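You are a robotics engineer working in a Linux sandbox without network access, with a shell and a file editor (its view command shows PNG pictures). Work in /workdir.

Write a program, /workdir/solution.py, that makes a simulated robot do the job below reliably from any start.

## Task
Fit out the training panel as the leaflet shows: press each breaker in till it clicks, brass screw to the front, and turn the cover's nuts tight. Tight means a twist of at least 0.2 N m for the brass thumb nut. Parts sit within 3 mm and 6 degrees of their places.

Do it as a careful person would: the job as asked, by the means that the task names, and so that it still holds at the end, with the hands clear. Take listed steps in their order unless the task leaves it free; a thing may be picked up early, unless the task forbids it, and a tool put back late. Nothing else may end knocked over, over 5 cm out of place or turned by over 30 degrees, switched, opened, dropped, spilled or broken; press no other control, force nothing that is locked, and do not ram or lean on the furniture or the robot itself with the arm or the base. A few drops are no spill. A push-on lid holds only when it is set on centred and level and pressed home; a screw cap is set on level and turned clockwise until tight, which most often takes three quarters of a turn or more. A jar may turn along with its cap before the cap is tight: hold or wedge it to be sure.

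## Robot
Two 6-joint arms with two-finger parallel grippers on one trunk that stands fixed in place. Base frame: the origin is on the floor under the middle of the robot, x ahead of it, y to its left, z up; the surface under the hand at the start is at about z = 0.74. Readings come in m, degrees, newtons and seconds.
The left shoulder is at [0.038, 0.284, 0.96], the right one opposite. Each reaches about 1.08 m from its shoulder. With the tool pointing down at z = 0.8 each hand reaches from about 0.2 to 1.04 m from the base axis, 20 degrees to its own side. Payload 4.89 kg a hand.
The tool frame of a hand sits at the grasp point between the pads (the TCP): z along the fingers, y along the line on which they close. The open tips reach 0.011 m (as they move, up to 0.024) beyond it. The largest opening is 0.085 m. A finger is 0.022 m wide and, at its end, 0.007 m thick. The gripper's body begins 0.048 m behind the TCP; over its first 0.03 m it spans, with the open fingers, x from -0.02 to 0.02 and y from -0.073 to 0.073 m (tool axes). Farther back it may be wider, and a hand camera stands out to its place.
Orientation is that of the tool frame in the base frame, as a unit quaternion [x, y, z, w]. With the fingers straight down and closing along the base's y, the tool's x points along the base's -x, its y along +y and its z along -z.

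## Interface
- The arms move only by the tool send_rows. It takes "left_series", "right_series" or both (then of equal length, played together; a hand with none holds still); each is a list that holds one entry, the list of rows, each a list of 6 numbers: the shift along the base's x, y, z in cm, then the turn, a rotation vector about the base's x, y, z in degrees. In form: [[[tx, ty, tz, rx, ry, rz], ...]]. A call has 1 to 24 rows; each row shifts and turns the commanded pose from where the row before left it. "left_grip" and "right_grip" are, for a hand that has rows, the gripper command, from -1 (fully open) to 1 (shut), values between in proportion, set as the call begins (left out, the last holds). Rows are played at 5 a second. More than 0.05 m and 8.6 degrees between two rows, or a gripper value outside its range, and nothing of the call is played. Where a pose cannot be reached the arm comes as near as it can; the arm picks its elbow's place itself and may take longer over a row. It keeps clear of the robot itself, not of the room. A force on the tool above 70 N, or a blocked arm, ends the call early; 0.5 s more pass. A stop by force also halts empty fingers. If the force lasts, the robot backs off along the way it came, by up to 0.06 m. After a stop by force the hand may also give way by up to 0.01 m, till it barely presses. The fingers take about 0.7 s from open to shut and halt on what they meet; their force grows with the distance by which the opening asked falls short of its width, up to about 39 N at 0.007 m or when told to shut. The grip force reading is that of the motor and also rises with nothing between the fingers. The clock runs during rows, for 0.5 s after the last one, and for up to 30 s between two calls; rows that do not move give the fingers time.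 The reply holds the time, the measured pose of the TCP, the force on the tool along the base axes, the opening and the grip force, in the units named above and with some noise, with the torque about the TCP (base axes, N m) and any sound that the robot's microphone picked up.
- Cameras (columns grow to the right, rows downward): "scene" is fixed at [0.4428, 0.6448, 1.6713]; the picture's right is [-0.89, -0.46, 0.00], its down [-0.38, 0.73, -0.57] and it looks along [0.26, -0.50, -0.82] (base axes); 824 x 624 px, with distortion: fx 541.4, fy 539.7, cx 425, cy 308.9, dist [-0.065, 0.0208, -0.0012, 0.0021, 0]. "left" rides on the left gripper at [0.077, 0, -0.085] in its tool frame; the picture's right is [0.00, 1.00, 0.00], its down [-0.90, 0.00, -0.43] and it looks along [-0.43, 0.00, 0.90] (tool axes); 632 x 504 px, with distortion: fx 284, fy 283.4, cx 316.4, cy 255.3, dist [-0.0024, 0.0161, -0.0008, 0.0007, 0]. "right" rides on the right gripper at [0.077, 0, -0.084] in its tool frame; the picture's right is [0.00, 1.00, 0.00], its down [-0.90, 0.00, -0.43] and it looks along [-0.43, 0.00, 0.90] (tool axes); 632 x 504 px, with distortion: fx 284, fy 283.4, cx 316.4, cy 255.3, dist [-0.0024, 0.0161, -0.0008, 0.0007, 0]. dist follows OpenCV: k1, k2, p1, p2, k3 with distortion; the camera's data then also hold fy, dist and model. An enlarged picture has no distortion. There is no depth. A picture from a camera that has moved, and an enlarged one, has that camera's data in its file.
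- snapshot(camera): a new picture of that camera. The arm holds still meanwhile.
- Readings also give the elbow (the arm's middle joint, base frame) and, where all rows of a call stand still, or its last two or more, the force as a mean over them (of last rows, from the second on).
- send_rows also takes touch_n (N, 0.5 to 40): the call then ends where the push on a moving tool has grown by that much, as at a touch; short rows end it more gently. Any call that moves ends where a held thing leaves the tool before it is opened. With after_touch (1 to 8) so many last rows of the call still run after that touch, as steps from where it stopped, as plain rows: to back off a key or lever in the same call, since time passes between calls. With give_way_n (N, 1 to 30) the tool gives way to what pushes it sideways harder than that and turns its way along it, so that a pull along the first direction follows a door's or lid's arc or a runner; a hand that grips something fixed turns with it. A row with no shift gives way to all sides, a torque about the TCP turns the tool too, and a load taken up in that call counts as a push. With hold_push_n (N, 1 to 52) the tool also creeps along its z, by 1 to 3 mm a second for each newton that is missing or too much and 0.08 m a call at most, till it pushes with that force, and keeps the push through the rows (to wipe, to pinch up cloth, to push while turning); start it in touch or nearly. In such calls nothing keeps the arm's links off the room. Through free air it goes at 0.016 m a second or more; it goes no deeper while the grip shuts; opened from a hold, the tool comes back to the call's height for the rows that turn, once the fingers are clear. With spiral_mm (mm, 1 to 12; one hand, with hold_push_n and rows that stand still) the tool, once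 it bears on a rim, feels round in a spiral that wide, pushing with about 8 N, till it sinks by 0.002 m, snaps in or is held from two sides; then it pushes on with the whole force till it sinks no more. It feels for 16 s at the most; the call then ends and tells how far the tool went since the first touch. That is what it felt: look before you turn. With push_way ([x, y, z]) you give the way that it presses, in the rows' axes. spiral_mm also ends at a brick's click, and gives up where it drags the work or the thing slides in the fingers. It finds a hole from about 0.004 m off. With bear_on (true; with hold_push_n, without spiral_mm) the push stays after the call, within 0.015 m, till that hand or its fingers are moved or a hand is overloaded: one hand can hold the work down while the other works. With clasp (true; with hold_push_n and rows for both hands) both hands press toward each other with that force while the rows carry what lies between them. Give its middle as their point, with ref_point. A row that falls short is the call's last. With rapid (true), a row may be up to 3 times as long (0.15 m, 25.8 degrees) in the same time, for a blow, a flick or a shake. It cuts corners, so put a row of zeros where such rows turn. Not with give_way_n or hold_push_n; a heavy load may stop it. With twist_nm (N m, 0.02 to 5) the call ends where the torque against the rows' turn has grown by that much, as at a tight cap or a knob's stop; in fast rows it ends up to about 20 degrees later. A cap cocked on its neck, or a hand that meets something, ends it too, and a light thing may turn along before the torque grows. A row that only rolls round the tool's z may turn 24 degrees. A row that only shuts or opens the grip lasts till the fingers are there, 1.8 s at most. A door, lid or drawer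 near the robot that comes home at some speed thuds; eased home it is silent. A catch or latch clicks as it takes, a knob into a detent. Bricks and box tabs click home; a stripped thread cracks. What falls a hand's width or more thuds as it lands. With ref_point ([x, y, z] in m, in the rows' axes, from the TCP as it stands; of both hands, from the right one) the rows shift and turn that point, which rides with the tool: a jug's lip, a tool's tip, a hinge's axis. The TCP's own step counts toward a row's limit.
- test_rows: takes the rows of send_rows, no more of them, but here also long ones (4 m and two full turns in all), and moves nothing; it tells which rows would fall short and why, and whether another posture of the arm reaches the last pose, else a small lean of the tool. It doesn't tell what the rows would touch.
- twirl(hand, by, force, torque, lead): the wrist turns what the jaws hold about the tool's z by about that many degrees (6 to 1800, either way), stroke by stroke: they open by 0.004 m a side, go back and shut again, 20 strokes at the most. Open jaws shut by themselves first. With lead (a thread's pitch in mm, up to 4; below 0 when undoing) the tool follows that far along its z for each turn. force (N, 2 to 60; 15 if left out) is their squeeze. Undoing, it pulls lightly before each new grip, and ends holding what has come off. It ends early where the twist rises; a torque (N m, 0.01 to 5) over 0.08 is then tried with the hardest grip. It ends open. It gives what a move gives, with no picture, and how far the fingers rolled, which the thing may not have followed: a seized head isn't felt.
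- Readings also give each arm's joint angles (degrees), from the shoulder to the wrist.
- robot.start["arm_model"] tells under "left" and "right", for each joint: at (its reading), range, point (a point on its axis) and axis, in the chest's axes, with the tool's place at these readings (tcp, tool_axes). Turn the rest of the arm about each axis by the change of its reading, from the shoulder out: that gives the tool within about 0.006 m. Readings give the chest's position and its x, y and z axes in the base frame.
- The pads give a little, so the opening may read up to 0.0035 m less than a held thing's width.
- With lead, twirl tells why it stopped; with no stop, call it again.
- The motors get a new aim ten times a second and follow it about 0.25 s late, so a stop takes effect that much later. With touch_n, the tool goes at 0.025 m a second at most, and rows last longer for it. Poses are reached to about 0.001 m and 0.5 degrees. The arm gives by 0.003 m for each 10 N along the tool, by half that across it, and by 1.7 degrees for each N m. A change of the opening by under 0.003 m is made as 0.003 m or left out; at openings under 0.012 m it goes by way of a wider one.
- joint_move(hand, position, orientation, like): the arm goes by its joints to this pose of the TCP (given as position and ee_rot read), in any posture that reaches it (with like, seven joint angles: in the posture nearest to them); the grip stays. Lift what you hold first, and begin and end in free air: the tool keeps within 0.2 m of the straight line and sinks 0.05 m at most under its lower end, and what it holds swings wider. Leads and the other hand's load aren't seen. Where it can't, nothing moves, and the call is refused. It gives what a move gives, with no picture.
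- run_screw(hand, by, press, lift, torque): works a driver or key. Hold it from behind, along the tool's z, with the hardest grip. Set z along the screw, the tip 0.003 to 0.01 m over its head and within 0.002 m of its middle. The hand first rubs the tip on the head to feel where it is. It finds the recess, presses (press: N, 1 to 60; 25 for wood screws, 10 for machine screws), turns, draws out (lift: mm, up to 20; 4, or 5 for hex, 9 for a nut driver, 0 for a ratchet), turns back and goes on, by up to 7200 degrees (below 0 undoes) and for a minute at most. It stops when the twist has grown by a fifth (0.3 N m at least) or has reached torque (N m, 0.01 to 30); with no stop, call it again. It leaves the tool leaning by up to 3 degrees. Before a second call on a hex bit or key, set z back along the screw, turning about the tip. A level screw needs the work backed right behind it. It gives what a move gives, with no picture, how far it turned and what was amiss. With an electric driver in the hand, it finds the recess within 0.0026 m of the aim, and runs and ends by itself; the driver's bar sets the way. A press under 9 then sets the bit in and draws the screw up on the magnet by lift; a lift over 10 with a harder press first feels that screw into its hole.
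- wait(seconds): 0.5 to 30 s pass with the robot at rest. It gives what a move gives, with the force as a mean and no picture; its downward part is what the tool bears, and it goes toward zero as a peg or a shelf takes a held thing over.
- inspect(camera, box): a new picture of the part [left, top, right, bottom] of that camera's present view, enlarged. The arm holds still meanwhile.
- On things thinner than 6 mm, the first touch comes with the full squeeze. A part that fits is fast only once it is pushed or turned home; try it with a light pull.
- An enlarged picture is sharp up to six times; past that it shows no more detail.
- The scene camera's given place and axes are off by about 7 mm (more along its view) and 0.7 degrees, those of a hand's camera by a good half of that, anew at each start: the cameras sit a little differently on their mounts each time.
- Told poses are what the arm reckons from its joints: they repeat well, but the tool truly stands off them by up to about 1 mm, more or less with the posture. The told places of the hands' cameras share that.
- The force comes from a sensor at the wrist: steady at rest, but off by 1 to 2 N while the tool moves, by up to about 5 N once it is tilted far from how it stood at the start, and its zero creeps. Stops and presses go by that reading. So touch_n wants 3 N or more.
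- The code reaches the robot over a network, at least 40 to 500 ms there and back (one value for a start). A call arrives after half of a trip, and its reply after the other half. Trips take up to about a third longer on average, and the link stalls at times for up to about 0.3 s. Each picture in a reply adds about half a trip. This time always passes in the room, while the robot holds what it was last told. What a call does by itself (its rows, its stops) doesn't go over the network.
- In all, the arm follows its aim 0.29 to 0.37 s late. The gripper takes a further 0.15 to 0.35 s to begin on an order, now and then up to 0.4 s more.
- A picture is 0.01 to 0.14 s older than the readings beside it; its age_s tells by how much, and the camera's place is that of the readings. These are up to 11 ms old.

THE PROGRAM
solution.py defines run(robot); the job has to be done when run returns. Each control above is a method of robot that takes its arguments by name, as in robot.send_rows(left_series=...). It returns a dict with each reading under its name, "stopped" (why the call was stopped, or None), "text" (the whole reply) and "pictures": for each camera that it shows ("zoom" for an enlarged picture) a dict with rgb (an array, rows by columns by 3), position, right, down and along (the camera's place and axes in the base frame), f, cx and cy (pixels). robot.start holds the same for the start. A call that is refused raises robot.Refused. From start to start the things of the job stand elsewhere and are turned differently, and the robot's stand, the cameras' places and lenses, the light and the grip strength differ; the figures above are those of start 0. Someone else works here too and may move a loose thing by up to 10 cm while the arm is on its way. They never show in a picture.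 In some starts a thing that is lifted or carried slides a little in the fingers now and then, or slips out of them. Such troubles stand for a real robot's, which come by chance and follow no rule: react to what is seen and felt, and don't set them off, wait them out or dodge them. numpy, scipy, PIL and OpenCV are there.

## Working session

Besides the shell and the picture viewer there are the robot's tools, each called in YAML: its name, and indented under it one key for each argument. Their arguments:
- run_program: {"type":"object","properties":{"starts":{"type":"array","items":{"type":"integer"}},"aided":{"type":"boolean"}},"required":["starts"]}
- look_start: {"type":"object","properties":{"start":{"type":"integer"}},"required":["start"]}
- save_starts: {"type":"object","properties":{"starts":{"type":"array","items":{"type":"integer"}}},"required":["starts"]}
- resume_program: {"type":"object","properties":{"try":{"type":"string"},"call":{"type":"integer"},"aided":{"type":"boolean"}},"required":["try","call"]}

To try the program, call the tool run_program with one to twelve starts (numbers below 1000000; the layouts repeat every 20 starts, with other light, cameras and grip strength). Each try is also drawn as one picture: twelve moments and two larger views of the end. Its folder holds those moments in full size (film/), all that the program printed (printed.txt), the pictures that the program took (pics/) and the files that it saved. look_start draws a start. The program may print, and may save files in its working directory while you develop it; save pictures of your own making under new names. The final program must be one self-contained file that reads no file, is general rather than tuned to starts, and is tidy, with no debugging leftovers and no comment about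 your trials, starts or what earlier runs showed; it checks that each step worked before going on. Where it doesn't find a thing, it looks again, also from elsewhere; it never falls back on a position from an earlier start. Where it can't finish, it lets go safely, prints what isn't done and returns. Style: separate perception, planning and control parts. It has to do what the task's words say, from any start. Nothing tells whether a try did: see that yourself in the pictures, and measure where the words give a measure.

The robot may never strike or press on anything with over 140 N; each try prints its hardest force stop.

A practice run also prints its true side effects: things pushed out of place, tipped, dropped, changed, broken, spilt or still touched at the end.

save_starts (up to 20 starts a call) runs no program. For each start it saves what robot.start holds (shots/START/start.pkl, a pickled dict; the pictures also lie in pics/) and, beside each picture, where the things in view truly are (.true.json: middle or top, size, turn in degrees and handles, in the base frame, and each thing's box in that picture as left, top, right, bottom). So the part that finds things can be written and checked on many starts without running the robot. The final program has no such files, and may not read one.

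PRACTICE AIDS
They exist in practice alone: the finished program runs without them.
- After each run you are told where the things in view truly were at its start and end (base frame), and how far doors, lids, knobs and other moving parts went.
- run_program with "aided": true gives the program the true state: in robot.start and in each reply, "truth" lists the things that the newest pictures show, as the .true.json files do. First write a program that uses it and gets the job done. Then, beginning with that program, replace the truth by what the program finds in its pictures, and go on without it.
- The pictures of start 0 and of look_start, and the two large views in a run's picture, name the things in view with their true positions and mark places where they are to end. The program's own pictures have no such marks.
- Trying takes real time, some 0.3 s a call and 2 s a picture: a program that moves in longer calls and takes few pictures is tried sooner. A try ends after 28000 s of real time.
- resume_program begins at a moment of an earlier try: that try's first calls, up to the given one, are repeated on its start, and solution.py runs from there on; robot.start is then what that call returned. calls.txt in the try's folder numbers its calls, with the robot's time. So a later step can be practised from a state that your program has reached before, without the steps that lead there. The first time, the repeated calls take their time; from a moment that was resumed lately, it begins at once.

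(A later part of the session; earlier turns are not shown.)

```bash
cd /workdir; cat src/e_planning.py
```

```text
# =============================================================================
# Planning
# =============================================================================

OPEN = 85               # mm between the pads
CRUISE = 0.10           # m over the table for the lowest point of a travelling hand and its load
HOVER = 0.085           # m that the hand stands back from a grasp to look at it
STEEPEST_LEAN = 63      # degrees from straight down
TRUNK = ((0, -0.45, 0), (0, 0.45, 1.0))     # corners of the plane through the robot's trunk and shoulders


class Kinematics:
    """One arm's joints, from the model that the robot gives."""

    JOINTS = [0, 1, 3, 4, 5, 6]
    COMFORT = np.array([[-150, -85, 14, -55, 30, -168], [150, 100, 155, 260, 150, 168]])

    def __init__(self, model, chest):
        self.home = np.array(model["at"])[self.JOINTS]
        self.points = carry(chest, np.array(model["point"])[self.JOINTS])
        self.axes = unit(np.array(model["axis"])[self.JOINTS] @ chest[:3, :3].T)
        self.tool = chest @ frame_from_axes(model["tool_axes"], model["tcp"])

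    def forward(self, joints):
        """The tool's pose, and a point and the direction of each joint's axis."""
        rotation, shift, points, axes = np.eye(3), np.zeros(3), [], []
        for point, axis, change in zip(self.points, self.axes, joints - self.home):
            points.append(rotation @ point + shift)
            axes.append(rotation @ axis)
            rotation = rotation @ turn(axis, change)
            shift = points[-1] - rotation @ point
        return frame(rotation, shift) @ self.tool, np.array(points), np.array(axes)

    def solve(self, goal, seed=None, slack=0):
        """Joint angles for a tool pose, or None if it is not within comfortable reach."""
        joints = np.array(self.home if seed is None else seed)
        for _ in range(25):
            tool, points, axes = self.forward(joints)
            error = np.r_[goal[:3, 3] - tool[:3, 3], np.cross(tool[:3, 2], goal[:3, 2])]
            if np.abs(error).max() < 1e-4:
                roll = np.degrees(turn_vector(goal[:3, :3] @ tool[:3, :3].T) @ axes[5])
                joints[5] = (joints[5] + roll + 180) % 360 - 180
                inside = (joints > self.COMFORT[0] - slack) & (joints < self.COMFORT[1] + slack)
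                return joints if inside.all() else None
            swing = axes - np.outer(axes @ tool[:3, 2], tool[:3, 2])
            jacobian = np.c_[np.cross(axes, tool[:3, 3] - points), swing][:5]
            change = np.degrees(np.linalg.solve(jacobian @ jacobian.T + 1e-5 * np.eye(5), jacobian @ error))
            joints[:5] += change * min(1, 20 / np.abs(change).max())
        return None

    def link_points(self, joints):
        """Points along the forearm and wrist."""
        tool, points, _ = self.forward(joints)
        chain = np.r_[points[2:5], [carry(tool, (0, 0, -0.242)), carry(tool, (0, 0, -0.18))]]
        return np.linspace(chain[:-1], chain[1:], 6).reshape(-1, 3)

    def path(self, start, goal):
        """Poses and joints along a straight line, turning as the joints do; None if out of reach."""
        first, last = self.solve(start, slack=10), self.solve(goal, slack=5)
        if first is None or last is None:
            return None
        turns = [self.forward(joints)[0] for joints in np.linspace(first, last, 9)]
        swing = 8 * max(gap(a, b)[1] for a, b in zip(turns, turns[1:]))
        count = int(max(gap(start, goal)[0] / 0.04, swing / 7.5)) + 1
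        path, joints = [], first
        for share in np.arange(1, count + 1) / count:
            pose = self.forward(first + share * (last - first))[0]
            pose[:3, 3] = start[:3, 3] + share * (goal[:3, 3] - start[:3, 3])
            joints = self.solve(pose, joints, slack=12)
            if joints is None:
                return None
            path.append((pose, joints))
        return path


def hand_things(tool, opening, load=None):
    """The hand at a tool pose, and the load (a Thing placed in the tool frame) that it holds."""
    carried = [] if load is None else [Thing(load.part, tool @ load.pose)]
    return [Thing(hand(round(opening)), tool)] + carried


def backed_off(tool, distance):
    return shifted(tool, -distance * tool[:3, 2])


def raised(pose, height):
    return shifted(pose, height * EZ)


def aimed_at(point, distance, yaw, lean=0.0):
    """The tool pose that puts a point into the middle of the camera's view past the fingers."""
    rotation = pointing_down(yaw, lean)
    return frame(rotation, point - rotation @ (np.array([0.077, 0, -0.085]) + distance * unit(EZ - 0.1 * EX)))


# `hold` is the tool's pose in the part's frame, `opening` that of the fingers on their way to it.
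# A `fitting` grasp can put the part home.
Grasp = namedtuple("Grasp", "grip hold opening fitting")


def symmetries(part):
    return [frame(turn(EZ, yaw)) for yaw in range(0, 360, max(part.yaws[1], 30))]


def grasps(part, play=15):
    """The ways to hold a part in which the pads overlap it by 4 mm at least."""
    for grip, angle, side in itertools.product(part.grips, range(-150, 151, 15), SIDES):
        approach = turn(grip.axis, angle) @ grip.way
        sideways = approach - (approach @ grip.way) * grip.way
        tips = grip.point - 11 * np.linalg.norm(sideways) * grip.way + grip.sink * sideways
        across = np.cross(side * grip.axis, approach)
        pad = tips - 4 * approach + (grip.width / 2 - 1.5) * grip.axis + np.outer(np.arange(-10, 11), across)
        if part.shape.distances(MM * pad).min() < 0:
            hold = frame(np.c_[across, side * grip.axis, approach], MM * (tips - fingertip(grip.width) * approach))
            for symmetry in symmetries(part)[:max(1, len(symmetries(part)) // 2)]:
                yield Grasp(grip, symmetry @ hold, min(grip.width + play, OPEN), grip is part.grips[0] and angle == 0)


def lean_of(tool):
    return 180 - tilt_of(tool)


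def swing(load):
    """How far the end of a load would sink if it turned between the pads."""
    return 0.3 * np.abs(carry(load.pose, load.shape.corners)[:, 0]).max() if load else 0


def can_hold(thing, grasp, slack=0):
    """Whether this grasp keeps hand and camera off what the thing rests on, to within `slack` mm and degrees."""
    tool, floor = thing.pose @ grasp.hold, thing.bottom + (1 - slack) * MM
    return (lean_of(tool) <= STEEPEST_LEAN + slack and Thing(hand(grasp.grip.width), tool).bottom > floor
            and Thing(CAMERA_HOUSING, tool).bottom > floor + 0.018)


# Carry `thing` with this arm and grasp to `target`: its `seat` on the panel, or else a place on the table.
Move = namedtuple("Move", "side thing grasp target seat")


class Scene:
    """What is known to be where."""

    def __init__(self):
        self.table = self.panel = self.leaflet = None
        self.loose, self.filled = [], []
        self.strays = []        # parts that went astray, as they were last known
        self.doubted = []       # sightings that a close look did not bear out

    @property
    def height(self):
        return self.table.height if self.table else TABLE_HEIGHT

    def things(self, without=None):
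        return [thing for thing in (self.panel, self.leaflet, *self.loose) if thing and thing is not without]

    def taken(self, without=None):
        """Where no other part can be: the things, and the room under the leaflet."""
        return [*self.things(without), Thing(LEAFLET_STAND, self.leaflet.pose)]

    def fill(self, seat):
        self.filled.append(seat)
        self.panel = Thing(fitted_panel(self.filled), self.panel.pose)

    def lose(self, thing):
        self.loose = [other for other in self.loose if other is not thing]
        self.strays.append(thing)

    def pose_of(self, seat):
        return self.panel.pose @ frame(place=seat.place)

    def is_at_seat(self, thing, seat):
        """Whether a thing stands in or just on its seat, the right way round."""
        local = inverse(self.pose_of(seat)) @ thing.pose
        aligned = min(gap(local, symmetry)[1] for symmetry in symmetries(thing.part)) < (20 if seat.part is NUT else 5)
        return aligned and np.linalg.norm(local[:2, 3]) < 3 * MM and local[2, 3] < (10 if seat.part is NUT else 4) * MM

    def open_table(self, lift):
        """The table beside the known things, as a region to search."""
        def allows(points):
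            taken = np.any([thing.encloses(points, 5 * MM) for thing in self.things()], axis=0)
            return self.table.carries(points) & ~taken

        return Region(self.height + lift, allows)

    def is_on_panel(self, thing):
        return thing.clearance([self.panel], 3 * MM) < 3 * MM


class Planner:
    """Chooses routes and moves that keep clear of everything in the scene."""

    def __init__(self, scene, kinematics):
        self.scene, self.kinematics = scene, kinematics
        self.failed = []        # arms and tool poses of moves that went wrong

    def note_failure(self, move):
        """Makes the same grasp and placing less welcome next time."""
        target = self.scene.pose_of(move.seat) @ move.target if move.seat else move.target
        self.failed += [(move.side, pose @ move.grasp.hold) for pose in (move.thing.pose, target)]

    def drawn_in(self, side, tool):
        """A tool pose a little higher and nearer to the middle of the arm's range."""
        return shifted(tool, 0.03 * (EZ + unit((self.kinematics[side].tool - tool)[:3, 3] + MM * EZ)))

    def room(self, side, tool, joints, opening, load=None, enough=0.02, without=None):
        """Least distance between the scene and the arm, hand, camera and load."""
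        others = self.scene.things(without)
        links = self.kinematics[side].link_points(joints)
        housing = Thing(CAMERA_HOUSING, tool)
        enough = min(enough, links[:, 2].min() - 0.08 - self.scene.height, housing.bottom - 0.015 - self.scene.height,
                     np.linalg.norm(links - np.clip(links, *TRUNK), axis=1).min() - 0.23,
                     *(other.distance_to(links, 0.07 + enough) - 0.07 for other in others))
        for thing in hand_things(tool, opening, load) + [housing]:
            enough = thing.clearance(others, enough)
        return enough

    def is_free(self, side, tool, opening, load=None):
        joints = self.kinematics[side].solve(tool)
        return joints is not None and self.room(side, tool, joints, opening, load) >= 0.02

    def route(self, side, start, goal, opening, load):
        """Tool poses that lead up from the start, across, and down to the goal; None if there is no way."""
        kinematics = self.kinematics[side]
        ends = [(pose, kinematics.solve(pose, slack=10)) for pose in (start, goal)]
        if any(joints is None for _, joints in ends):
            return None
        needed = min(0.015, *(self.room(side, pose, joints, opening, load) - 2 * MM for pose, joints in ends))
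        lows = [min(thing.bottom for thing in hand_things(pose, opening, load)) - swing(load) for pose in (start, goal)]
        close = gap(start, goal)[0] < 0.03 and gap(start, goal)[1] < 15
        for extra, detour in itertools.product((0, 0.04, 0.09, 0.15), (0, 0.12, 0.24)):
            rises = [extra + (0 if close else max(0, self.scene.height + CRUISE - low)) for low in lows]
            corners = [start, raised(start, rises[0]), raised(goal, rises[1]), goal]
            if detour:
                corners[2:2] = [shifted(pose, -detour * EX) for pose in corners[1:3]]
            legs = [kinematics.path(a, b) for a, b in zip(corners, corners[1:]) if not np.allclose(a, b)]
            if all(legs) and all(self.room(side, *step, opening, load) >= needed for leg in legs for step in leg):
                return [pose for leg in legs for pose, _ in leg + leg[-1:]]
        return None

    def _rate(self, side, tools, opening, without=None):
        """How good a row of poses is for an arm: 0 if any is out of reach or too tight."""
        least, strain, joints = 8 * MM, 0, None
        for tool in tools:
            joints = self.kinematics[side].solve(tool, joints)
            if joints is None:
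                return 0
            least = self.room(side, tool, joints, opening, enough=least, without=without)
            strain = max(strain, abs(joints[5]) / 120 + 3 * ramp(joints[2], 45, 10) + abs(joints[4] - 90) / 40)
            if least < 1.5 * MM:
                return 0
        failures = sum(arm == side and np.less(gap(pose, tools[0]), (0.02, 10)).all() for arm, pose in self.failed)
        return (10 + least / MM - strain) / (1 + 0.5 * failures)

    def rate_pick(self, side, thing, grasp, slack=0):
        tool = thing.pose @ grasp.hold
        if not can_hold(thing, grasp, slack):
            return 0
        tools = [backed_off(tool, d) for d in (0, 0.015, 0.035, 0.06, HOVER)]
        tools += [raised(tool, d) for d in (0.02, 0.05, CRUISE)]
        return self._rate(side, tools, grasp.opening, thing)

    def rate_place(self, side, thing, grasp, target):
        tool = target @ grasp.hold
        tools = [raised(tool, d) for d in (0, 0.04, CRUISE)] + [backed_off(tool, HOVER)]
        return self._rate(side, tools, grasp.opening, thing)

    def direct_moves(self, thing, seat):
        """Rated moves that take a thing straight to its seat."""
        for side, grasp in itertools.product(self.kinematics, grasps(thing.part)):
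            picking = grasp.fitting and self.rate_pick(side, thing, grasp)
            for symmetry in symmetries(thing.part)[::1 + 2 * (thing.part is NUT)] if picking else ():
                target = self.scene.pose_of(seat) @ symmetry
                placing = self.rate_place(side, thing, grasp, target)
                if placing:
                    yield picking + placing, Move(side, thing, grasp, symmetry, seat)

    def free_spots(self, thing, near):
        """A few bare places on the table, the nearest to a point first."""
        table = self.scene.table
        spots = np.array(list(itertools.product(np.arange(0.34, 0.9, 0.02), np.arange(-0.54, 0.55, 0.02),
                                                [table.height])))
        radius = thing.shape.radius + 0.01
        spots = spots[table.room_at(spots) > radius]
        for other in self.scene.things(thing):
            spots = spots[~other.encloses(spots + 0.01 * EZ, radius + 0.01)]
        for _ in range(8):
            if len(spots):
                spot = spots[np.argmin(np.linalg.norm(spots - near, axis=1) - np.minimum(table.room_at(spots), 0.1))]
                spots = spots[np.linalg.norm(spots - spot, axis=1) > 0.09]
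                yield spot

    def picks(self, thing, rest, play=15):
        """The arms and grasps that can take a thing and set it down resting like this, the best first."""
        rated = []
        for grasp, side in itertools.product(grasps(thing.part, play), self.kinematics):
            rating = can_hold(Thing(thing.part, frame(rest)), grasp) and self.rate_pick(side, thing, grasp)
            if rating:
                lean = max(lean_of(thing.pose @ grasp.hold), lean_of(frame(rest) @ grasp.hold))
                rated.append((rating - grasp.grip.width / 20 - lean / 10, side, grasp))
        return [pick[1:] for pick in sorted(rated, key=lambda pick: -pick[0])]

    def relay(self, thing, near, rest, is_useful):
        """A move that sets a thing down, resting like this, on a bare and useful place near a point."""
        spots = list(self.free_spots(thing, near))
        lift = np.ptp(thing.shape.corners @ rest[2]) / 2
        rotations = [turn(EZ, yaw) @ rest for yaw in range(0, 360, 30)]
        picks = self.picks(thing, rest) or self.picks(thing, rest, play=7)
        for spot, (side, grasp) in itertools.product(spots, picks[:8]):
            targets = [frame(rotation, spot + lift * EZ - rotation @ thing.shape.middle) for rotation in rotations]
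            rated = [(self.rate_place(side, thing, grasp, target), target) for target in targets]
            for placing, target in sorted(rated, key=lambda pair: -pair[0])[:3]:
                if placing and is_useful(Thing(thing.part, target)):
                    return Move(side, thing, grasp, target, None)
        return None

    def relays(self, pairs):
        """Moves after which a thing can go to its seat, or else be stood up, or else has more room."""
        for rest in (UPRIGHT, *ON_SIDE, *ON_END):
            for thing, seat in pairs:
                def is_useful(moved):
                    return any(self.direct_moves(moved, seat) if rest is UPRIGHT else self.picks(moved, UPRIGHT))

                if any(np.allclose(rest, possible) for possible in thing.part.rests):
                    yield self.relay(thing, (thing.middle + self.scene.pose_of(seat)[:3, 3]) / 2, rest, is_useful)
        for (thing, _), other in itertools.product(pairs, self.scene.loose):
            if other is not thing and thing.clearance([other], 0.03) < 0.03:
                rest = max(other.part.rests, key=lambda rest: rest[2] @ other.pose[2, :3])
                yield self.relay(other, other.middle, rest, lambda moved: thing.clearance([moved], 0.06) >= 0.06)

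    def next_move(self, seats):
        """The best move toward filling one of these seats, or None. What lies on the panel comes first."""
        scene = self.scene
        pairs = [(thing, seat) for seat in seats for thing in scene.loose if thing.part is seat.part]
        pairs = ([pair for pair in pairs if scene.is_at_seat(*pair)]
                 or [pair for pair in pairs if scene.is_on_panel(pair[0])] or pairs)
        for seat in seats:
            rated = [move for thing, goal in pairs if goal is seat for move in self.direct_moves(thing, seat)]
            if rated:
                return max(rated, key=lambda move: move[0])[1]
        return next(filter(None, self.relays(pairs)), None)
```

```bash
cd /workdir; sed -n 1,290p src/f_control.py
```

```text
# =============================================================================
# Control
# =============================================================================

WIDE_BOX = (316, 150, 188)      # column, row and half width of the part of a picture that is enlarged
PICK_BOX = (316, 200, 170)
WORK_BOX = (316, 255, 215)
LOW_HOVER = 0.023               # m over its seat, where a part is lined up
TIGHT = 0.3                     # N m
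GUESSED = 0.2                   # least merit of a sighting that deserves a close look,
SEEN = 0.35                     # of one that is believed where it was expected,
CLEARLY_SEEN = 0.5              # of one that is believed anywhere,
PLAIN = 0.67                    # and of one that leaves no doubt in a single picture


class Mishap(Exception):
    """A step did not go as planned; looking again and trying again may help."""


class Arm:
    """One arm with its gripper and camera."""

    def __init__(self, robot, readings, side):
        self.robot, self.readings, self.side = robot, readings, side
        self.camera = Camera()
        self.load = None
        self.width = None
        self.let_go = None
        self.sounds = []

    def read(self, name):
        return np.array(self.readings[f"{self.side}_{name}"])

    @property
    def pose(self):
        return frame(Rotation.from_quat(self.read("ee_rot")).as_matrix(), self.read("position"))

    @property
    def opening(self):
        return float(self.read("opening")) / MM

    @property
    def held(self):
        """The load, placed in the base frame."""
        return Thing(self.load.part, self.pose @ self.load.pose)

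    def call(self, control, **arguments):
        """Calls one of the robot's moving controls and gives its reply."""
        try:
            reply = getattr(self.robot, control)(**arguments)
        except self.robot.Refused as refusal:
            raise Mishap(f"the robot refused a move: {refusal}") from refusal
        self.readings.update(reply)
        self.sounds.append(str(reply.get("heard", "")))
        if self.load and self.opening < max(self.width - 5, 3):
            name, self.width = self.load.part.name, self.opening
            if self.opening < 3 or "left the tool" in (reply["stopped"] or ""):
                self.unload()
            raise Mishap(f"the {name} slipped from the grip")
        return reply

    def unload(self):
        """Notes where the load is as it leaves the fingers."""
        if self.load:
            self.load, self.let_go = None, self.held

    def send(self, rows, opening=None, **options):
        options[f"{self.side}_series"] = [np.array(rows, float).tolist()]
        if opening is not None:
            options[f"{self.side}_grip"] = float(1 - 2 * opening / OPEN)
        return self.call("send_rows", **options)["stopped"]

    def follow(self, poses, opening=None, **options):
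        """Moves through tool poses; gives the reason if it was stopped on the way."""
        poses = [self.pose, *poses]
        rows = [np.r_[(b - a)[:3, 3] * 100, np.degrees(turn_vector(b[:3, :3] @ a[:3, :3].T))]
                for a, b in zip(poses, poses[1:])]
        for first in range(0, len(rows), 24):
            stopped = self.send(rows[first:first + 24], opening, **options)
            if stopped:
                return stopped
        return None

    def glide(self, goal, step, **options):
        """Moves on a straight line in steps of this length."""
        start = self.pose
        distance, angle = gap(start, goal)
        change = np.r_[(goal - start)[:3, 3], turn_vector(goal[:3, :3] @ start[:3, :3].T)]
        count = int(max(distance / step, angle / 4)) + 1
        shares = np.r_[np.arange(1, count + 1) / count, 1]
        return self.follow(nudge(np.outer(shares, change), start[:3, 3]) @ start, **options)

    def feel_way(self, goal):
        """Moves through a gap, stopping at a touch; tells whether it got there."""
        return any(not self.glide(goal, 5 * MM, touch_n=7) for _ in range(2)) or gap(self.pose, goal)[0] < 2.5 * MM

    def reach(self, goal):
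        if not self.feel_way(goal):
            raise Mishap(f"the {self.side} hand met something on its way")

    def settle(self, goal):
        """Takes up what a move has left over, unless it is within the joints' play."""
        distance, angle = gap(self.pose, goal)
        if distance > 0.7 * MM or angle > 0.4:
            self.glide(goal, 5 * MM)

    def set_opening(self, opening):
        self.send([np.zeros(6)], opening)

    def release(self, opening):
        self.unload()
        self.set_opening(opening)

    def look(self, part=WIDE_BOX):
        column, row, half = part
        corners = [column - half, row - 0.797 * half, column + half, row + 0.797 * half]
        picture = self.robot.inspect(camera=self.side, box=[max(0, round(c)) for c in corners])["pictures"]["zoom"]
        return View(picture, self.camera, self.pose, hand_things(self.pose, self.opening))


class Worker:
    """The steps of the job, each checked by sight, touch or sound."""

    def __init__(self, robot):
        readings = dict(robot.start)
        chest = frame_from_axes(readings["chest axes"], readings["chest position"])
        self.arms = {side: Arm(robot, readings, side) for side in ("left", "right")}
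        self.scene = Scene()
        self.planner = Planner(self.scene, {side: Kinematics(readings["arm_model"][side], chest)
                                            for side in self.arms})

    # ---- getting about ----

    def travel(self, arm, goal, opening=None):
        """Moves through free air, the other arm out of the way."""
        for other in self.arms.values():
            if other is not arm:
                self.park(other)
        self._drive(arm, goal, opening)

    def _drive(self, arm, goal, opening):
        for _ in range(4):
            route = self.planner.route(arm.side, arm.pose, goal, max(arm.opening, opening or 0), arm.load)
            if route is None:
                arm.feel_way(self.planner.drawn_in(arm.side, arm.pose))
            elif arm.follow(route or [goal], opening):
                arm.send([np.zeros(6)] * 3)
            elif gap(arm.pose, goal)[0] < 3 * MM and gap(arm.pose, goal)[1] < 1.5:
                return
        raise Mishap(f"the {arm.side} arm did not get where it should")

    def park(self, arm):
        place = (0.42, 0.52 if arm.side == "left" else -0.52, self.scene.height + 0.32)
        if np.linalg.norm(arm.pose[:3, 3] - place) > 0.02:
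            self._drive(arm, frame(pointing_down(0), place), None)

    def look_from(self, arm, tool):
        """A picture from this pose, or None if the arm cannot stand there."""
        if not self.planner.is_free(arm.side, tool, OPEN):
            return None
        self.travel(arm, tool, OPEN)
        return arm.look()

    # ---- getting to know the scene ----

    def survey(self, shift=np.zeros(3)):
        """Pictures of the whole table from above."""
        views = []
        for side, (outer, inner) in (("right", (-0.36, -0.09)), ("left", (0.38, 0.11))):
            arm = self.arms[side]
            places = [(0.53, outer), (0.78, outer), (0.78, inner), (0.53, inner)]
            tools = [frame(pointing_down(0), np.r_[place, self.scene.height + 0.35] + shift) for place in places]
            taken = list(filter(None, (self.look_from(arm, tool) for tool in tools)))
            if arm.camera.table_colour is None:
                arm.camera.balance(taken)
            views += taken
        return views

    def look_closely(self, point, count):
        """So many pictures of a place from nearby, from different sides."""
        arm = self.arms["left" if point[1] > 0 else "right"]
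        stands = ((0, 5), (80, 22), (0, 32), (-80, 22), (40, 35), (-40, 35), (130, 15), (-130, 15), (0, 50))
        views = (self.look_from(arm, aimed_at(point, 0.28, yaw, lean)) for yaw, lean in stands)
        return list(itertools.islice(filter(None, views), count))

    def find_fixtures(self, views):
        """Finds the table, the panel and the leaflet."""
        scene = self.scene
        scene.table = scene.table or Table(views, scene.height)
        panel = scene.panel
        if not panel or worth_of(panel, best_views(views, panel.middle), scene.things(panel)) < CLEARLY_SEEN:
            found, worth = find_panel(fitted_panel(scene.filled), views, Region(scene.height, scene.table.carries))
            if worth > CLEARLY_SEEN:
                scene.panel = found
            elif not panel:
                raise Mishap("the panel is not to be seen")
        if scene.leaflet is None:
            ahead = aimed_at(np.array([0.95, scene.panel.middle[1], scene.height + 0.13]), 0.56, 0, 48)
            views = list(filter(None, [self.look_from(self.arms["left"], ahead)])) + views
            beside = Region(scene.height + 4 * MM, lambda points: ~scene.panel.encloses(points, 5 * MM))
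            found = detect(LEAFLET, 1, views, beside, [scene.panel])
            if not found or found[0][1] < SEEN:
                raise Mishap("the leaflet is not to be seen")
            scene.leaflet = found[0][0]

    def calibrate_cameras(self):
        """Looks at the panel from several sides with each hand."""
        panel, views = self.scene.panel, []
        stands = ((0.32, 0, 30), (0.3, 70, 25), (0.24, 120, 0), (0.33, 0, 0), (0.24, -120, 0), (0.3, -70, 25))
        for side in ("left", "right"):
            arm, base = self.arms[side], self.planner.kinematics[side].points[0]
            toward = unit((panel.middle - base) * (1, 1, 0))
            heading = np.degrees(np.arctan2(toward[1], toward[0]))
            for distance, yaw, lean in stands:
                tools = (aimed_at(panel.pose[:3, 3] + 0.015 * EZ - short * toward, distance, heading + yaw, lean)
                         for short in (0, 0.05, 0.1, 0.15))
                views += itertools.islice(filter(None, (self.look_from(arm, tool) for tool in tools)), 1)
        panel.pose = calibrate(panel, views)
        if panel.pose is None:
            self.scene.panel = None
            raise Mishap("the pictures of the panel do not agree")

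    def read_leaflet(self):
        leaflet = self.scene.leaflet
        for side, distance, lean in (("left", 0.4, 35), ("right", 0.4, 35), ("left", 0.46, 50), ("right", 0.36, 45)):
            view = self.look_from(self.arms[side], aimed_at(leaflet.middle, distance, yaw_of(leaflet.pose) + 90, lean))
            found = view and locate(leaflet.shape, leaflet.pose, [view], spread(10, 2))
            if found and found.merit > SEEN:
                leaflet.pose = found.pose
                order = read_order(view, leaflet)
                if order:
                    return order
        self.scene.leaflet = None
        raise Mishap("the leaflet cannot be read")

    def seek(self, part, near):
        """Looks round a place from several sides for a part in any pose; notes and gives it if it is there."""
        scene = self.scene
        place = np.r_[near[:2], scene.height]
        views = self.look_closely(place + 0.03 * EZ, 4)
        thing, worth = find_anyhow(part, place, views, scene.taken()) if len(views) > 1 else (None, 0)
        if worth < CLEARLY_SEEN:
            return None
        thing.checks = 1
        scene.loose.append(thing)
        return thing

    def find_again(self, thing):
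        """Seeks a thing that may have been moved, or that may lie otherwise than it seemed."""
        self.scene.loose.remove(thing)
        found = self.seek(thing.part, thing.middle)
        if not found:
            self.scene.doubted.append(thing)
            raise Mishap(f"the {thing.part.name} is not where it was")
        found.checks += thing.checks

    def find_loose(self, views, seats):
        """Finds the parts for these seats: strays first, then those on the table, then the rest by any clue."""
        scene = self.scene

        def missing(part):
            return max(0, sum(seat.part is part for seat in seats) - sum(thing.part is part for thing in scene.loose))

        scene.loose = list(filter(None, [self.seek(stray.part, stray.middle) for stray in scene.strays]))
        hints = []
        for part in filter(missing, PARTS):
            region = scene.open_table(0.015 if part is COVER else 0.006)
            found = detect(part, missing(part), views, region, scene.taken(), scene.doubted)
            scene.loose += [thing for thing, worth in found if worth > CLEARLY_SEEN]
            hints += [thing for thing, worth in found if GUESSED < worth <= CLEARLY_SEEN]
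        for part in PARTS:
            clues = [thing.middle for thing in hints + scene.strays if thing.part is part]
            for clue in clues + [carry(scene.panel.pose, 0.085 * end * EX) for end in SIDES]:
                if missing(part):
                    self.seek(part, clue)
        scene.strays = [thing for thing in scene.strays if missing(thing.part)]
        scene.doubted += [thing for thing in hints if missing(thing.part)]

    def measure(self, thing, view):
        """Measures a loose thing and its neighbours from nearby; tells whether it is plainly where it was."""
        scene = self.scene
        found = measure_loose(thing, [view], spread(2, 1.5) if thing.checks else spread(4, 3), scene.things(thing))
        if found.merit * min(1, found.share / 0.3) < PLAIN - 0.16 * thing.checks:
            return False
        thing.pose = found.pose
        for other in scene.loose:
            if other is not thing and not other.checks and np.linalg.norm(other.middle - thing.middle) < NEARBY:
                found = measure_loose(other, [view], spread(3, 2), scene.things(other))
                if found.merit > CLEARLY_SEEN + 0.1 and found.share > 0.5:
                    other.pose = found.pose
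```

```bash
cd /workdir; sed -n 291,600p src/f_control.py; cat w/debug.py w/drops.py
```

```text
        return True

    # ---- handling ----

    @staticmethod
    def close_on(arm, thing, grasp):
        """Brings the fingers round a thing and shuts them. Where they have little room, they feel to either side."""
        tool = thing.pose @ grasp.hold
        for aside in (0, 2.5, -2.5) if grasp.opening < grasp.grip.width + 8 else (0,):
            goal = shifted(tool, aside * MM * tool[:3, 1])
            arm.reach(backed_off(goal, 0.02))
            arm.settle(backed_off(goal, 0.02))
            if arm.feel_way(goal):
                arm.set_opening(0)
                if abs(arm.opening - grasp.grip.width + 0.5) < 3.5:
                    return
                break
        raise Mishap(f"the fingers did not close on the {thing.part.name}")

    def take(self, arm, move):
        """Takes hold of the thing; gives False if a close look calls for another plan."""
        thing, grasp = move.thing, move.grasp
        hover = backed_off(thing.pose @ grasp.hold, HOVER)
        self.travel(arm, hover, grasp.opening)
        if not self.measure(thing, arm.look(PICK_BOX)):
            self.find_again(thing)
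            return False
        tool = thing.pose @ grasp.hold
        distance, angle = gap(backed_off(tool, HOVER), hover)
        if distance > 0.025 or angle > 15 or not self.planner.rate_pick(arm.side, thing, grasp, slack=2):
            return False
        arm.glide(backed_off(tool, HOVER - 0.015), 0.01)
        try:
            self.close_on(arm, thing, grasp)
        except Mishap:
            arm.set_opening(grasp.opening)
            arm.glide(backed_off(tool, HOVER), 0.01)
            raise
        arm.load, arm.width = Thing(thing.part, inverse(grasp.hold)), arm.opening
        self.scene.loose.remove(thing)
        return True

    def check_load(self, arm, view):
        """Measures how the part sits in the fingers."""
        found = measure_held(arm.held, arm.pose, view, self.scene.things())
        if found.support < 0.6:
            raise Mishap(f"the {arm.load.part.name} is not seen in the fingers")
        arm.load.pose = inverse(arm.pose) @ found.pose

    def check_panel(self, view, doubt, others=()):
        """Measures the panel afresh, if the picture shows enough of it."""
        panel = self.scene.panel
        found = locate(panel.shape, panel.pose, [view], spread([doubt, doubt, 0.7], [0.03, 0.03, doubt / 4]), others)
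        if found.merit > SEEN:
            panel.pose = found.pose
        elif found.share > 0.25:
            raise Mishap("the panel is not where it was")

    def let_down(self, arm, opening):
        """Lowers the load onto whatever is beneath it, and lets go once that bears it."""
        if not arm.glide(raised(arm.pose, self.scene.height - arm.held.bottom - 0.012), 2 * MM, touch_n=5):
            raise Mishap(f"the {arm.load.part.name} finds nothing to stand on")
        arm.release(opening)
        self.scene.loose.append(arm.let_go)
        arm.glide(backed_off(arm.pose, HOVER), 0.01)

    def set_down(self, arm, target, opening):
        """Stands the load on the table and lets go."""
        self.travel(arm, raised(target @ inverse(arm.load.pose), CRUISE))
        with contextlib.suppress(Mishap):
            self.check_load(arm, arm.look(WORK_BOX))
        tool = target @ inverse(arm.load.pose)
        arm.glide(raised(tool, CRUISE - 0.015), 0.01)
        arm.reach(raised(tool, 0.012))
        self.let_down(arm, opening)

    def put_back(self, arm, move):
        """Frees the hand after a mishap: the load goes back to its place, or else onto a bare patch."""
        thing = move.thing
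        spots = self.planner.free_spots(thing, thing.middle)
        for target in (thing.pose, *(shifted(thing.pose, (spot - thing.middle) * (1, 1, 0)) for spot in spots)):
            with contextlib.suppress(Mishap):
                if arm.load and self.planner.kinematics[arm.side].solve(target @ move.grasp.hold) is not None:
                    self.set_down(arm, target, move.grasp.opening)
        if arm.load:
            self.let_down(arm, move.grasp.opening)

    def seated_tool(self, arm, move):
        """The tool's pose when the load sits in its seat."""
        return self.scene.pose_of(move.seat) @ move.target @ inverse(arm.load.pose)

    def line_up(self, arm, move, doubt):
        """Measures part and panel in one picture, and gives the tool's pose at the seat."""
        view = arm.look(WORK_BOX)
        self.check_load(arm, view)
        self.check_panel(view, doubt, hand_things(arm.pose, arm.opening, arm.load)[1:])
        return self.seated_tool(arm, move)

    def lower_into_seat(self, arm, move):
        """Brings the load down into its seat, or for a nut onto the thread."""
        high = CRUISE + swing(arm.load) - move.seat.place[2]
        engaged = (9.5 if move.seat.part is NUT else 3) * MM
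        self.travel(arm, raised(self.seated_tool(arm, move), high))
        tool = self.line_up(arm, move, 2)
        arm.settle(raised(tool, high))
        arm.reach(raised(tool, LOW_HOVER))
        for attempt in range(4):
            tool = self.line_up(arm, move, 0.7)
            arm.settle(raised(tool, LOW_HOVER))
            for touch in (6, 10):
                arm.glide(raised(tool, -6 * MM), 2 * MM, touch_n=touch)
                if (arm.pose - tool)[2, 3] < engaged:
                    return
            if attempt:
                arm.send([np.zeros(6)] * 3, hold_push_n=8, spiral_mm=3)
                if (arm.pose - tool)[2, 3] < engaged:
                    return
            arm.glide(raised(tool, LOW_HOVER), 5 * MM)
        raise Mishap(f"the {move.seat.part.name} does not go into its place")

    def press_home(self, arm, move):
        """Presses a breaker till it clicks. One that is home already stays silent, and yields no further."""
        for force in (26, 40):
            arm.glide(raised(arm.pose, -(0.7 * force + 6) * MM), 1.6 * MM, touch_n=force)
            if any("snap" in sound or "click" in sound for sound in arm.sounds):
                return
        if (arm.pose - self.seated_tool(arm, move))[2, 3] > 1.5 * MM:
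            raise Mishap("the breaker does not click")

    def square_up(self, arm, move):
        """Takes a nut anew, on its thread, if it has slid in the fingers."""
        square = inverse(move.grasp.hold)
        square[1, 3] = arm.load.pose[1, 3]
        distance, angle = gap(square, arm.load.pose)
        if distance > 3 * MM or angle > 4:
            tool = frame((self.scene.pose_of(move.seat) @ move.target)[:3, :3], arm.held.pose[:3, 3]) @ inverse(square)
            arm.release(move.grasp.opening)
            arm.reach(tool)

    def screw_home(self, arm, move):
        """Turns the nut until it resists with the torque asked for."""
        self.square_up(arm, move)
        arm.unload()
        for _ in range(7):
            stopped = arm.call("twirl", hand=arm.side, by=1800, lead=1.0, torque=TIGHT)["stopped"] or ""
            if "torque asked" in stopped:
                return
            if "nothing" in stopped:
                break
        raise Mishap("the nut does not come tight")

    def is_seated(self, move, view):
        """Whether a picture shows the part in its seat."""
        part, scene = move.seat.part, self.scene
        self.check_panel(view, 1, [Thing(part, scene.pose_of(move.seat) @ move.target)])
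        wanted = Thing(part, scene.pose_of(move.seat) @ move.target)
        found = locate(part.shape, wanted.pose, [view], spread(1.5, 1), [scene.panel], margin=0.07)
        distance = np.linalg.norm(carry(found.pose, part.shape.middle) - wanted.middle)
        return found.merit > SEEN and distance < 2.8 * MM and tilt_of(found.pose) < 5

    def check_seated(self, arm, move):
        """Looks at the part in its seat, from elsewhere too if need be, and counts the seat as filled."""
        if not self.is_seated(move, arm.look(WIDE_BOX if move.seat.part is COVER else PICK_BOX)):
            views = self.look_closely(carry(self.scene.pose_of(move.seat), move.seat.part.shape.middle), 2)
            if not views or not all(self.is_seated(move, view) for view in views):
                raise Mishap(f"the {move.seat.part.name} does not sit in its place")
        self.scene.fill(move.seat)

    def fit_in(self, arm, move, at_seat):
        """Puts the load home on the panel, lets go and checks it."""
        arm.sounds.clear()
        try:
            if not at_seat:
                self.lower_into_seat(arm, move)
            if move.seat.part.how == "press":
                self.press_home(arm, move)
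            elif move.seat.part.how == "screw":
                self.screw_home(arm, move)
            else:
                arm.glide(raised(arm.pose, -0.012), 1.6 * MM, touch_n=10)
            arm.unload()
        finally:
            if not arm.load:
                arm.set_opening(move.grasp.grip.width + 12)
            arm.glide(raised(arm.pose, HOVER), 0.01)
        self.check_seated(arm, move)

    def carry_out(self, move):
        arm, origin = self.arms[move.side], move.thing
        arm.let_go = None
        try:
            if not self.take(arm, move):
                return
            at_seat = move.seat and self.scene.is_at_seat(origin, move.seat)
            if not at_seat:
                arm.glide(raised(arm.pose, max(self.scene.height + CRUISE - origin.bottom, 0.03)), 0.015)
            if move.seat:
                self.fit_in(arm, move, at_seat)
            else:
                self.set_down(arm, move.target, move.grasp.opening)
        except Mishap:
            self.planner.note_failure(move)
            if arm.load:
                self.put_back(arm, move)
            self.scene.lose(arm.let_go or origin)
            raise


class Job:
    """Works through the leaflet, looking again whenever a step goes wrong."""

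    MOST_MISHAPS = 9        # in a row, with no part fitted between them
    SURVEY_SHIFTS = MM * np.array([(0, 0, 0), (-40, 50, 0), (40, -50, 20), (0, 0, 70)])

    def __init__(self, robot):
        self.worker = Worker(robot)
        self.scene = self.worker.scene
        self.steps = None

    def open_seats(self):
        """The empty seats of each step that is not finished."""
        steps = ([seat for seat in step if all(seat is not done for done in self.scene.filled)] for step in self.steps)
        return [step for step in steps if step]

    def look_around(self, shift):
        worker = self.worker
        views = worker.survey(shift)
        worker.find_fixtures(views)
        if self.steps is None:
            worker.calibrate_cameras()
            self.scene.table = Table(views, self.scene.panel.pose[2, 3])
            self.steps = job_steps(worker.read_leaflet())
        worker.find_loose(views, sum(self.open_seats(), []))

    def next_move(self, seats):
        """Plans a move; where none is found, measures the parts from several sides and plans once more."""
        move = self.worker.planner.next_move(seats)
        if move is None:
            for thing in list(self.scene.loose):
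                if not thing.checks and any(thing.part is seat.part for seat in seats):
                    self.worker.find_again(thing)
            move = self.worker.planner.next_move(seats)
        return move

    def work(self):
        idle = 0
        while self.open_seats():
            seats, filled = self.open_seats()[0], len(self.scene.filled)
            move = self.next_move(seats)
            if move is None or idle > 12:
                raise Mishap(f"no way is seen to bring the {seats[0].part.name}")
            self.worker.carry_out(move)
            idle = 0 if len(self.scene.filled) > filled else idle + 1

    def run(self):
        mishaps = 0
        while mishaps < self.MOST_MISHAPS:
            filled = len(self.scene.filled)
            try:
                self.look_around(self.SURVEY_SHIFTS[mishaps % len(self.SURVEY_SHIFTS)])
                self.work()
                break
            except Mishap as mishap:
                print(f"Looking again: {mishap}.")
            mishaps = 0 if len(self.scene.filled) > filled else mishaps + 1
        for arm in self.worker.arms.values():
            with contextlib.suppress(Mishap):
                self.worker.park(arm)
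        missing = [seat.part.name for step in self.open_seats() for seat in step] if self.steps else ["everything"]
        print("Not done: " + ", ".join(missing) if missing else "The panel is fitted out.")


def run(robot):
    Job(robot).run()


# ---------------- development logging ----------------
import pickle as _pk, time as _tm, traceback as _tb
np.set_printoptions(suppress=True, precision=1, linewidth=200)
_LOG = open('log.txt', 'w'); _W = []; _VIEWS = []; _N = [0]
def _log(*a):
    clock = _W[0].arms['left'].readings['clock'] if _W else 0
    print(f'{_N[0]:4d} {clock:6.1f}', *a, file=_LOG, flush=True)
def _pan(p):
    P = _W[0].scene.panel
    return carry(inverse(P.pose), p) * 1000 if P else p * 1000
def _wrap(owner, name, after):
    f = owner[name] if isinstance(owner, dict) else getattr(owner, name)
    def g(*a, **k):
        r = f(*a, **k); after(r, *a, **k); return r
    if isinstance(owner, dict): owner[name] = g
    else: setattr(owner, name, g)
_wrap(Worker, '__init__', lambda r, s, robot: _W.append(s))
_call = Arm.call
def _dcall(s, control, **k):
    _N[0] += 1
    try: return _call(s, control, **k)
    finally:
        o = s.readings; rows = k.get(s.side + '_series', [[]])[0]
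        opt = {a: (round(b, 2) if isinstance(b, float) else b) for a, b in k.items() if 'series' not in a}
        _log('   ', s.side[0], control[:5], len(rows), opt, 'at', _pan(s.pose[:3, 3]), 'F', s.read('contact_force'), 'w', round(s.opening, 1), s.sounds[-1:] if s.sounds and s.sounds[-1] else '', (o['stopped'] or '')[:150],
             [l for l in o['text'].split('\n') if l.startswith(('fingers', 'strokes'))] if control == 'twirl' else '')
Arm.call = _dcall
def _looked(v, s, *a):
    _N[0] += 1; v.number = len(_VIEWS); _VIEWS.append(0)
    _pk.dump(dict(picture=dict(rgb=cv2.imencode('.png', v.rgb)[1], right=v.told[:3, 0], down=v.told[:3, 1], along=v.told[:3, 2], position=v.told[:3, 3], f=v.focal, cx=v.centre[0], cy=v.centre[1]), side=s.side, tool=s.pose, opening=s.opening,
                  mount=s.camera.mount, colour=s.camera.table_colour, load=s.load and (s.load.part.name, s.load.pose), filled=[(q.part.name, q.place) for q in _W[0].scene.filled],
                  things=[(t.part.name, t.pose) for t in _W[0].scene.things()]), open(f'v{v.number}.pkl', 'wb'))
    _log('  view', v.number)
_wrap(Arm, 'look', _looked)
_locate = locate; _quiet = [0]
def locate(shape, pose, views, doubt, others=(), axes=UPRIGHT, margin=0.02):
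    r = _locate(shape, pose, views, doubt, others, axes, margin)
    if not _quiet[0]:
        name = ([p.name for p in (LEAFLET, *PARTS) if p.shape is shape] + ['panel'])[0]
        _log('  locate', name, f'merit {r.merit:.2f} share {r.share:.2f} moved', axes.T @ (carry(r.pose, shape.middle) - carry(pose, shape.middle)) * 1000, np.degrees(axes.T @ turn_vector(r.pose[:3, :3] @ pose[:3, :3].T)))
    return r
def _hush(name, after):
    f = globals()[name]
    def g(*a):
        _quiet[0] += 1; t = _tm.process_time()
        try: r = f(*a)
        finally: _quiet[0] -= 1
        after(r, _tm.process_time() - t, *a); return r
    globals()[name] = g
_hush('detect', lambda r, t, part, *a: _log('detect', part.name, f'{t:.1f}s', [(round(float(w), 2), (q.middle * 1000).round().tolist(), round(yaw_of(q.pose)), round(tilt_of(q.pose))) for q, w in r]))
_hush('find_anyhow', lambda r, t, part, place, views, *a: _log('anyhow', part.name, f'{t:.0f}s', place * 1000, [v.number for v in views], r[0] and (round(float(r[1]), 2), r[0].middle * 1000, 'panel', _pan(r[0].middle), 'tilt', round(tilt_of(r[0].pose)))))
_hush('calibrate', lambda r, t, *a: _log('calibrate', r is not None and (r[:3, 3] * 1000, round(yaw_of(r), 2)), [np.r_[q.camera.mount[:3, 3] * 1000, np.degrees(turn_vector(q.camera.mount[:3, :3]))] for q in _W[0].arms.values()]))
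_hush('measure_held', lambda r, t, th, tool, *a: _log('  held', th.part.name, f'support {r.support:.2f} share {r.share:.2f} moved', tool[:3, :3].T @ (carry(r.pose, th.shape.middle) - th.middle) * 1000, np.degrees(tool[:3, :3].T @ turn_vector(r.pose[:3, :3] @ th.pose[:3, :3].T))))
_wrap(Planner, 'next_move', lambda m, *a: _log('MOVE', m and (m.side, m.thing.part.name, m.thing.middle * 1000, 'tilt', round(tilt_of(m.thing.pose)), 'grip', m.grasp.grip.width, 'lean', round(180 - tilt_of(m.thing.pose @ m.grasp.hold)), 'seat' if m.seat else 'relay', np.array(m.seat.place) * 1000 if m.seat else m.target[:3, 3] * 1000)))
_wrap(Mishap, '__init__', lambda r, s, *a: _log('MISHAP', a))
_wrap(Scene, 'fill', lambda r, s, seat: _log('FILLED', seat.part.name))
Job.MOST_MISHAPS = 4


# ---------------- development: deliberate drops ----------------
Job.MOST_MISHAPS = 24
_steps = job_steps
def job_steps(order):
    s = _steps(order); _spare[:] = s[2][1:] + s[3][1:]; s[2] = s[2][:1]; s[3] = s[3][:1]; return s
_spare = []; _find = Worker.find_loose
Worker.find_loose = lambda s, views, seats: _find(s, views, seats + _spare)
_rng = [None]; _dropped = {}
_take = Worker.take
def _dtake(s, arm, move):
    ok = _take(s, arm, move)
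    _rng[0] = _rng[0] or np.random.default_rng(int(abs(s.scene.panel.pose[0, 3]) * 1e7))
    r = _rng[0]; key = move.seat and move.seat.place
    if ok and move.seat and key not in _dropped:
        _dropped[key] = 1
        cover = move.thing.part is COVER
        arm.glide(raised(arm.pose, 0.075 if move.thing.part.how == 'press' else r.uniform(0.045, 0.06)), 0.015)
        a = r.uniform(-1, 1, 2) * (3 if cover else 25); p = arm.pose
        arm.glide(p @ frame(turn(EX, a[0]) @ turn(EY, a[1] / 3)), 0.01)
        _log('DROP', move.thing.part.name, a)
        arm.release(move.grasp.opening)
        raise Mishap('dropped on purpose')
    return ok
Worker.take = _dtake
```

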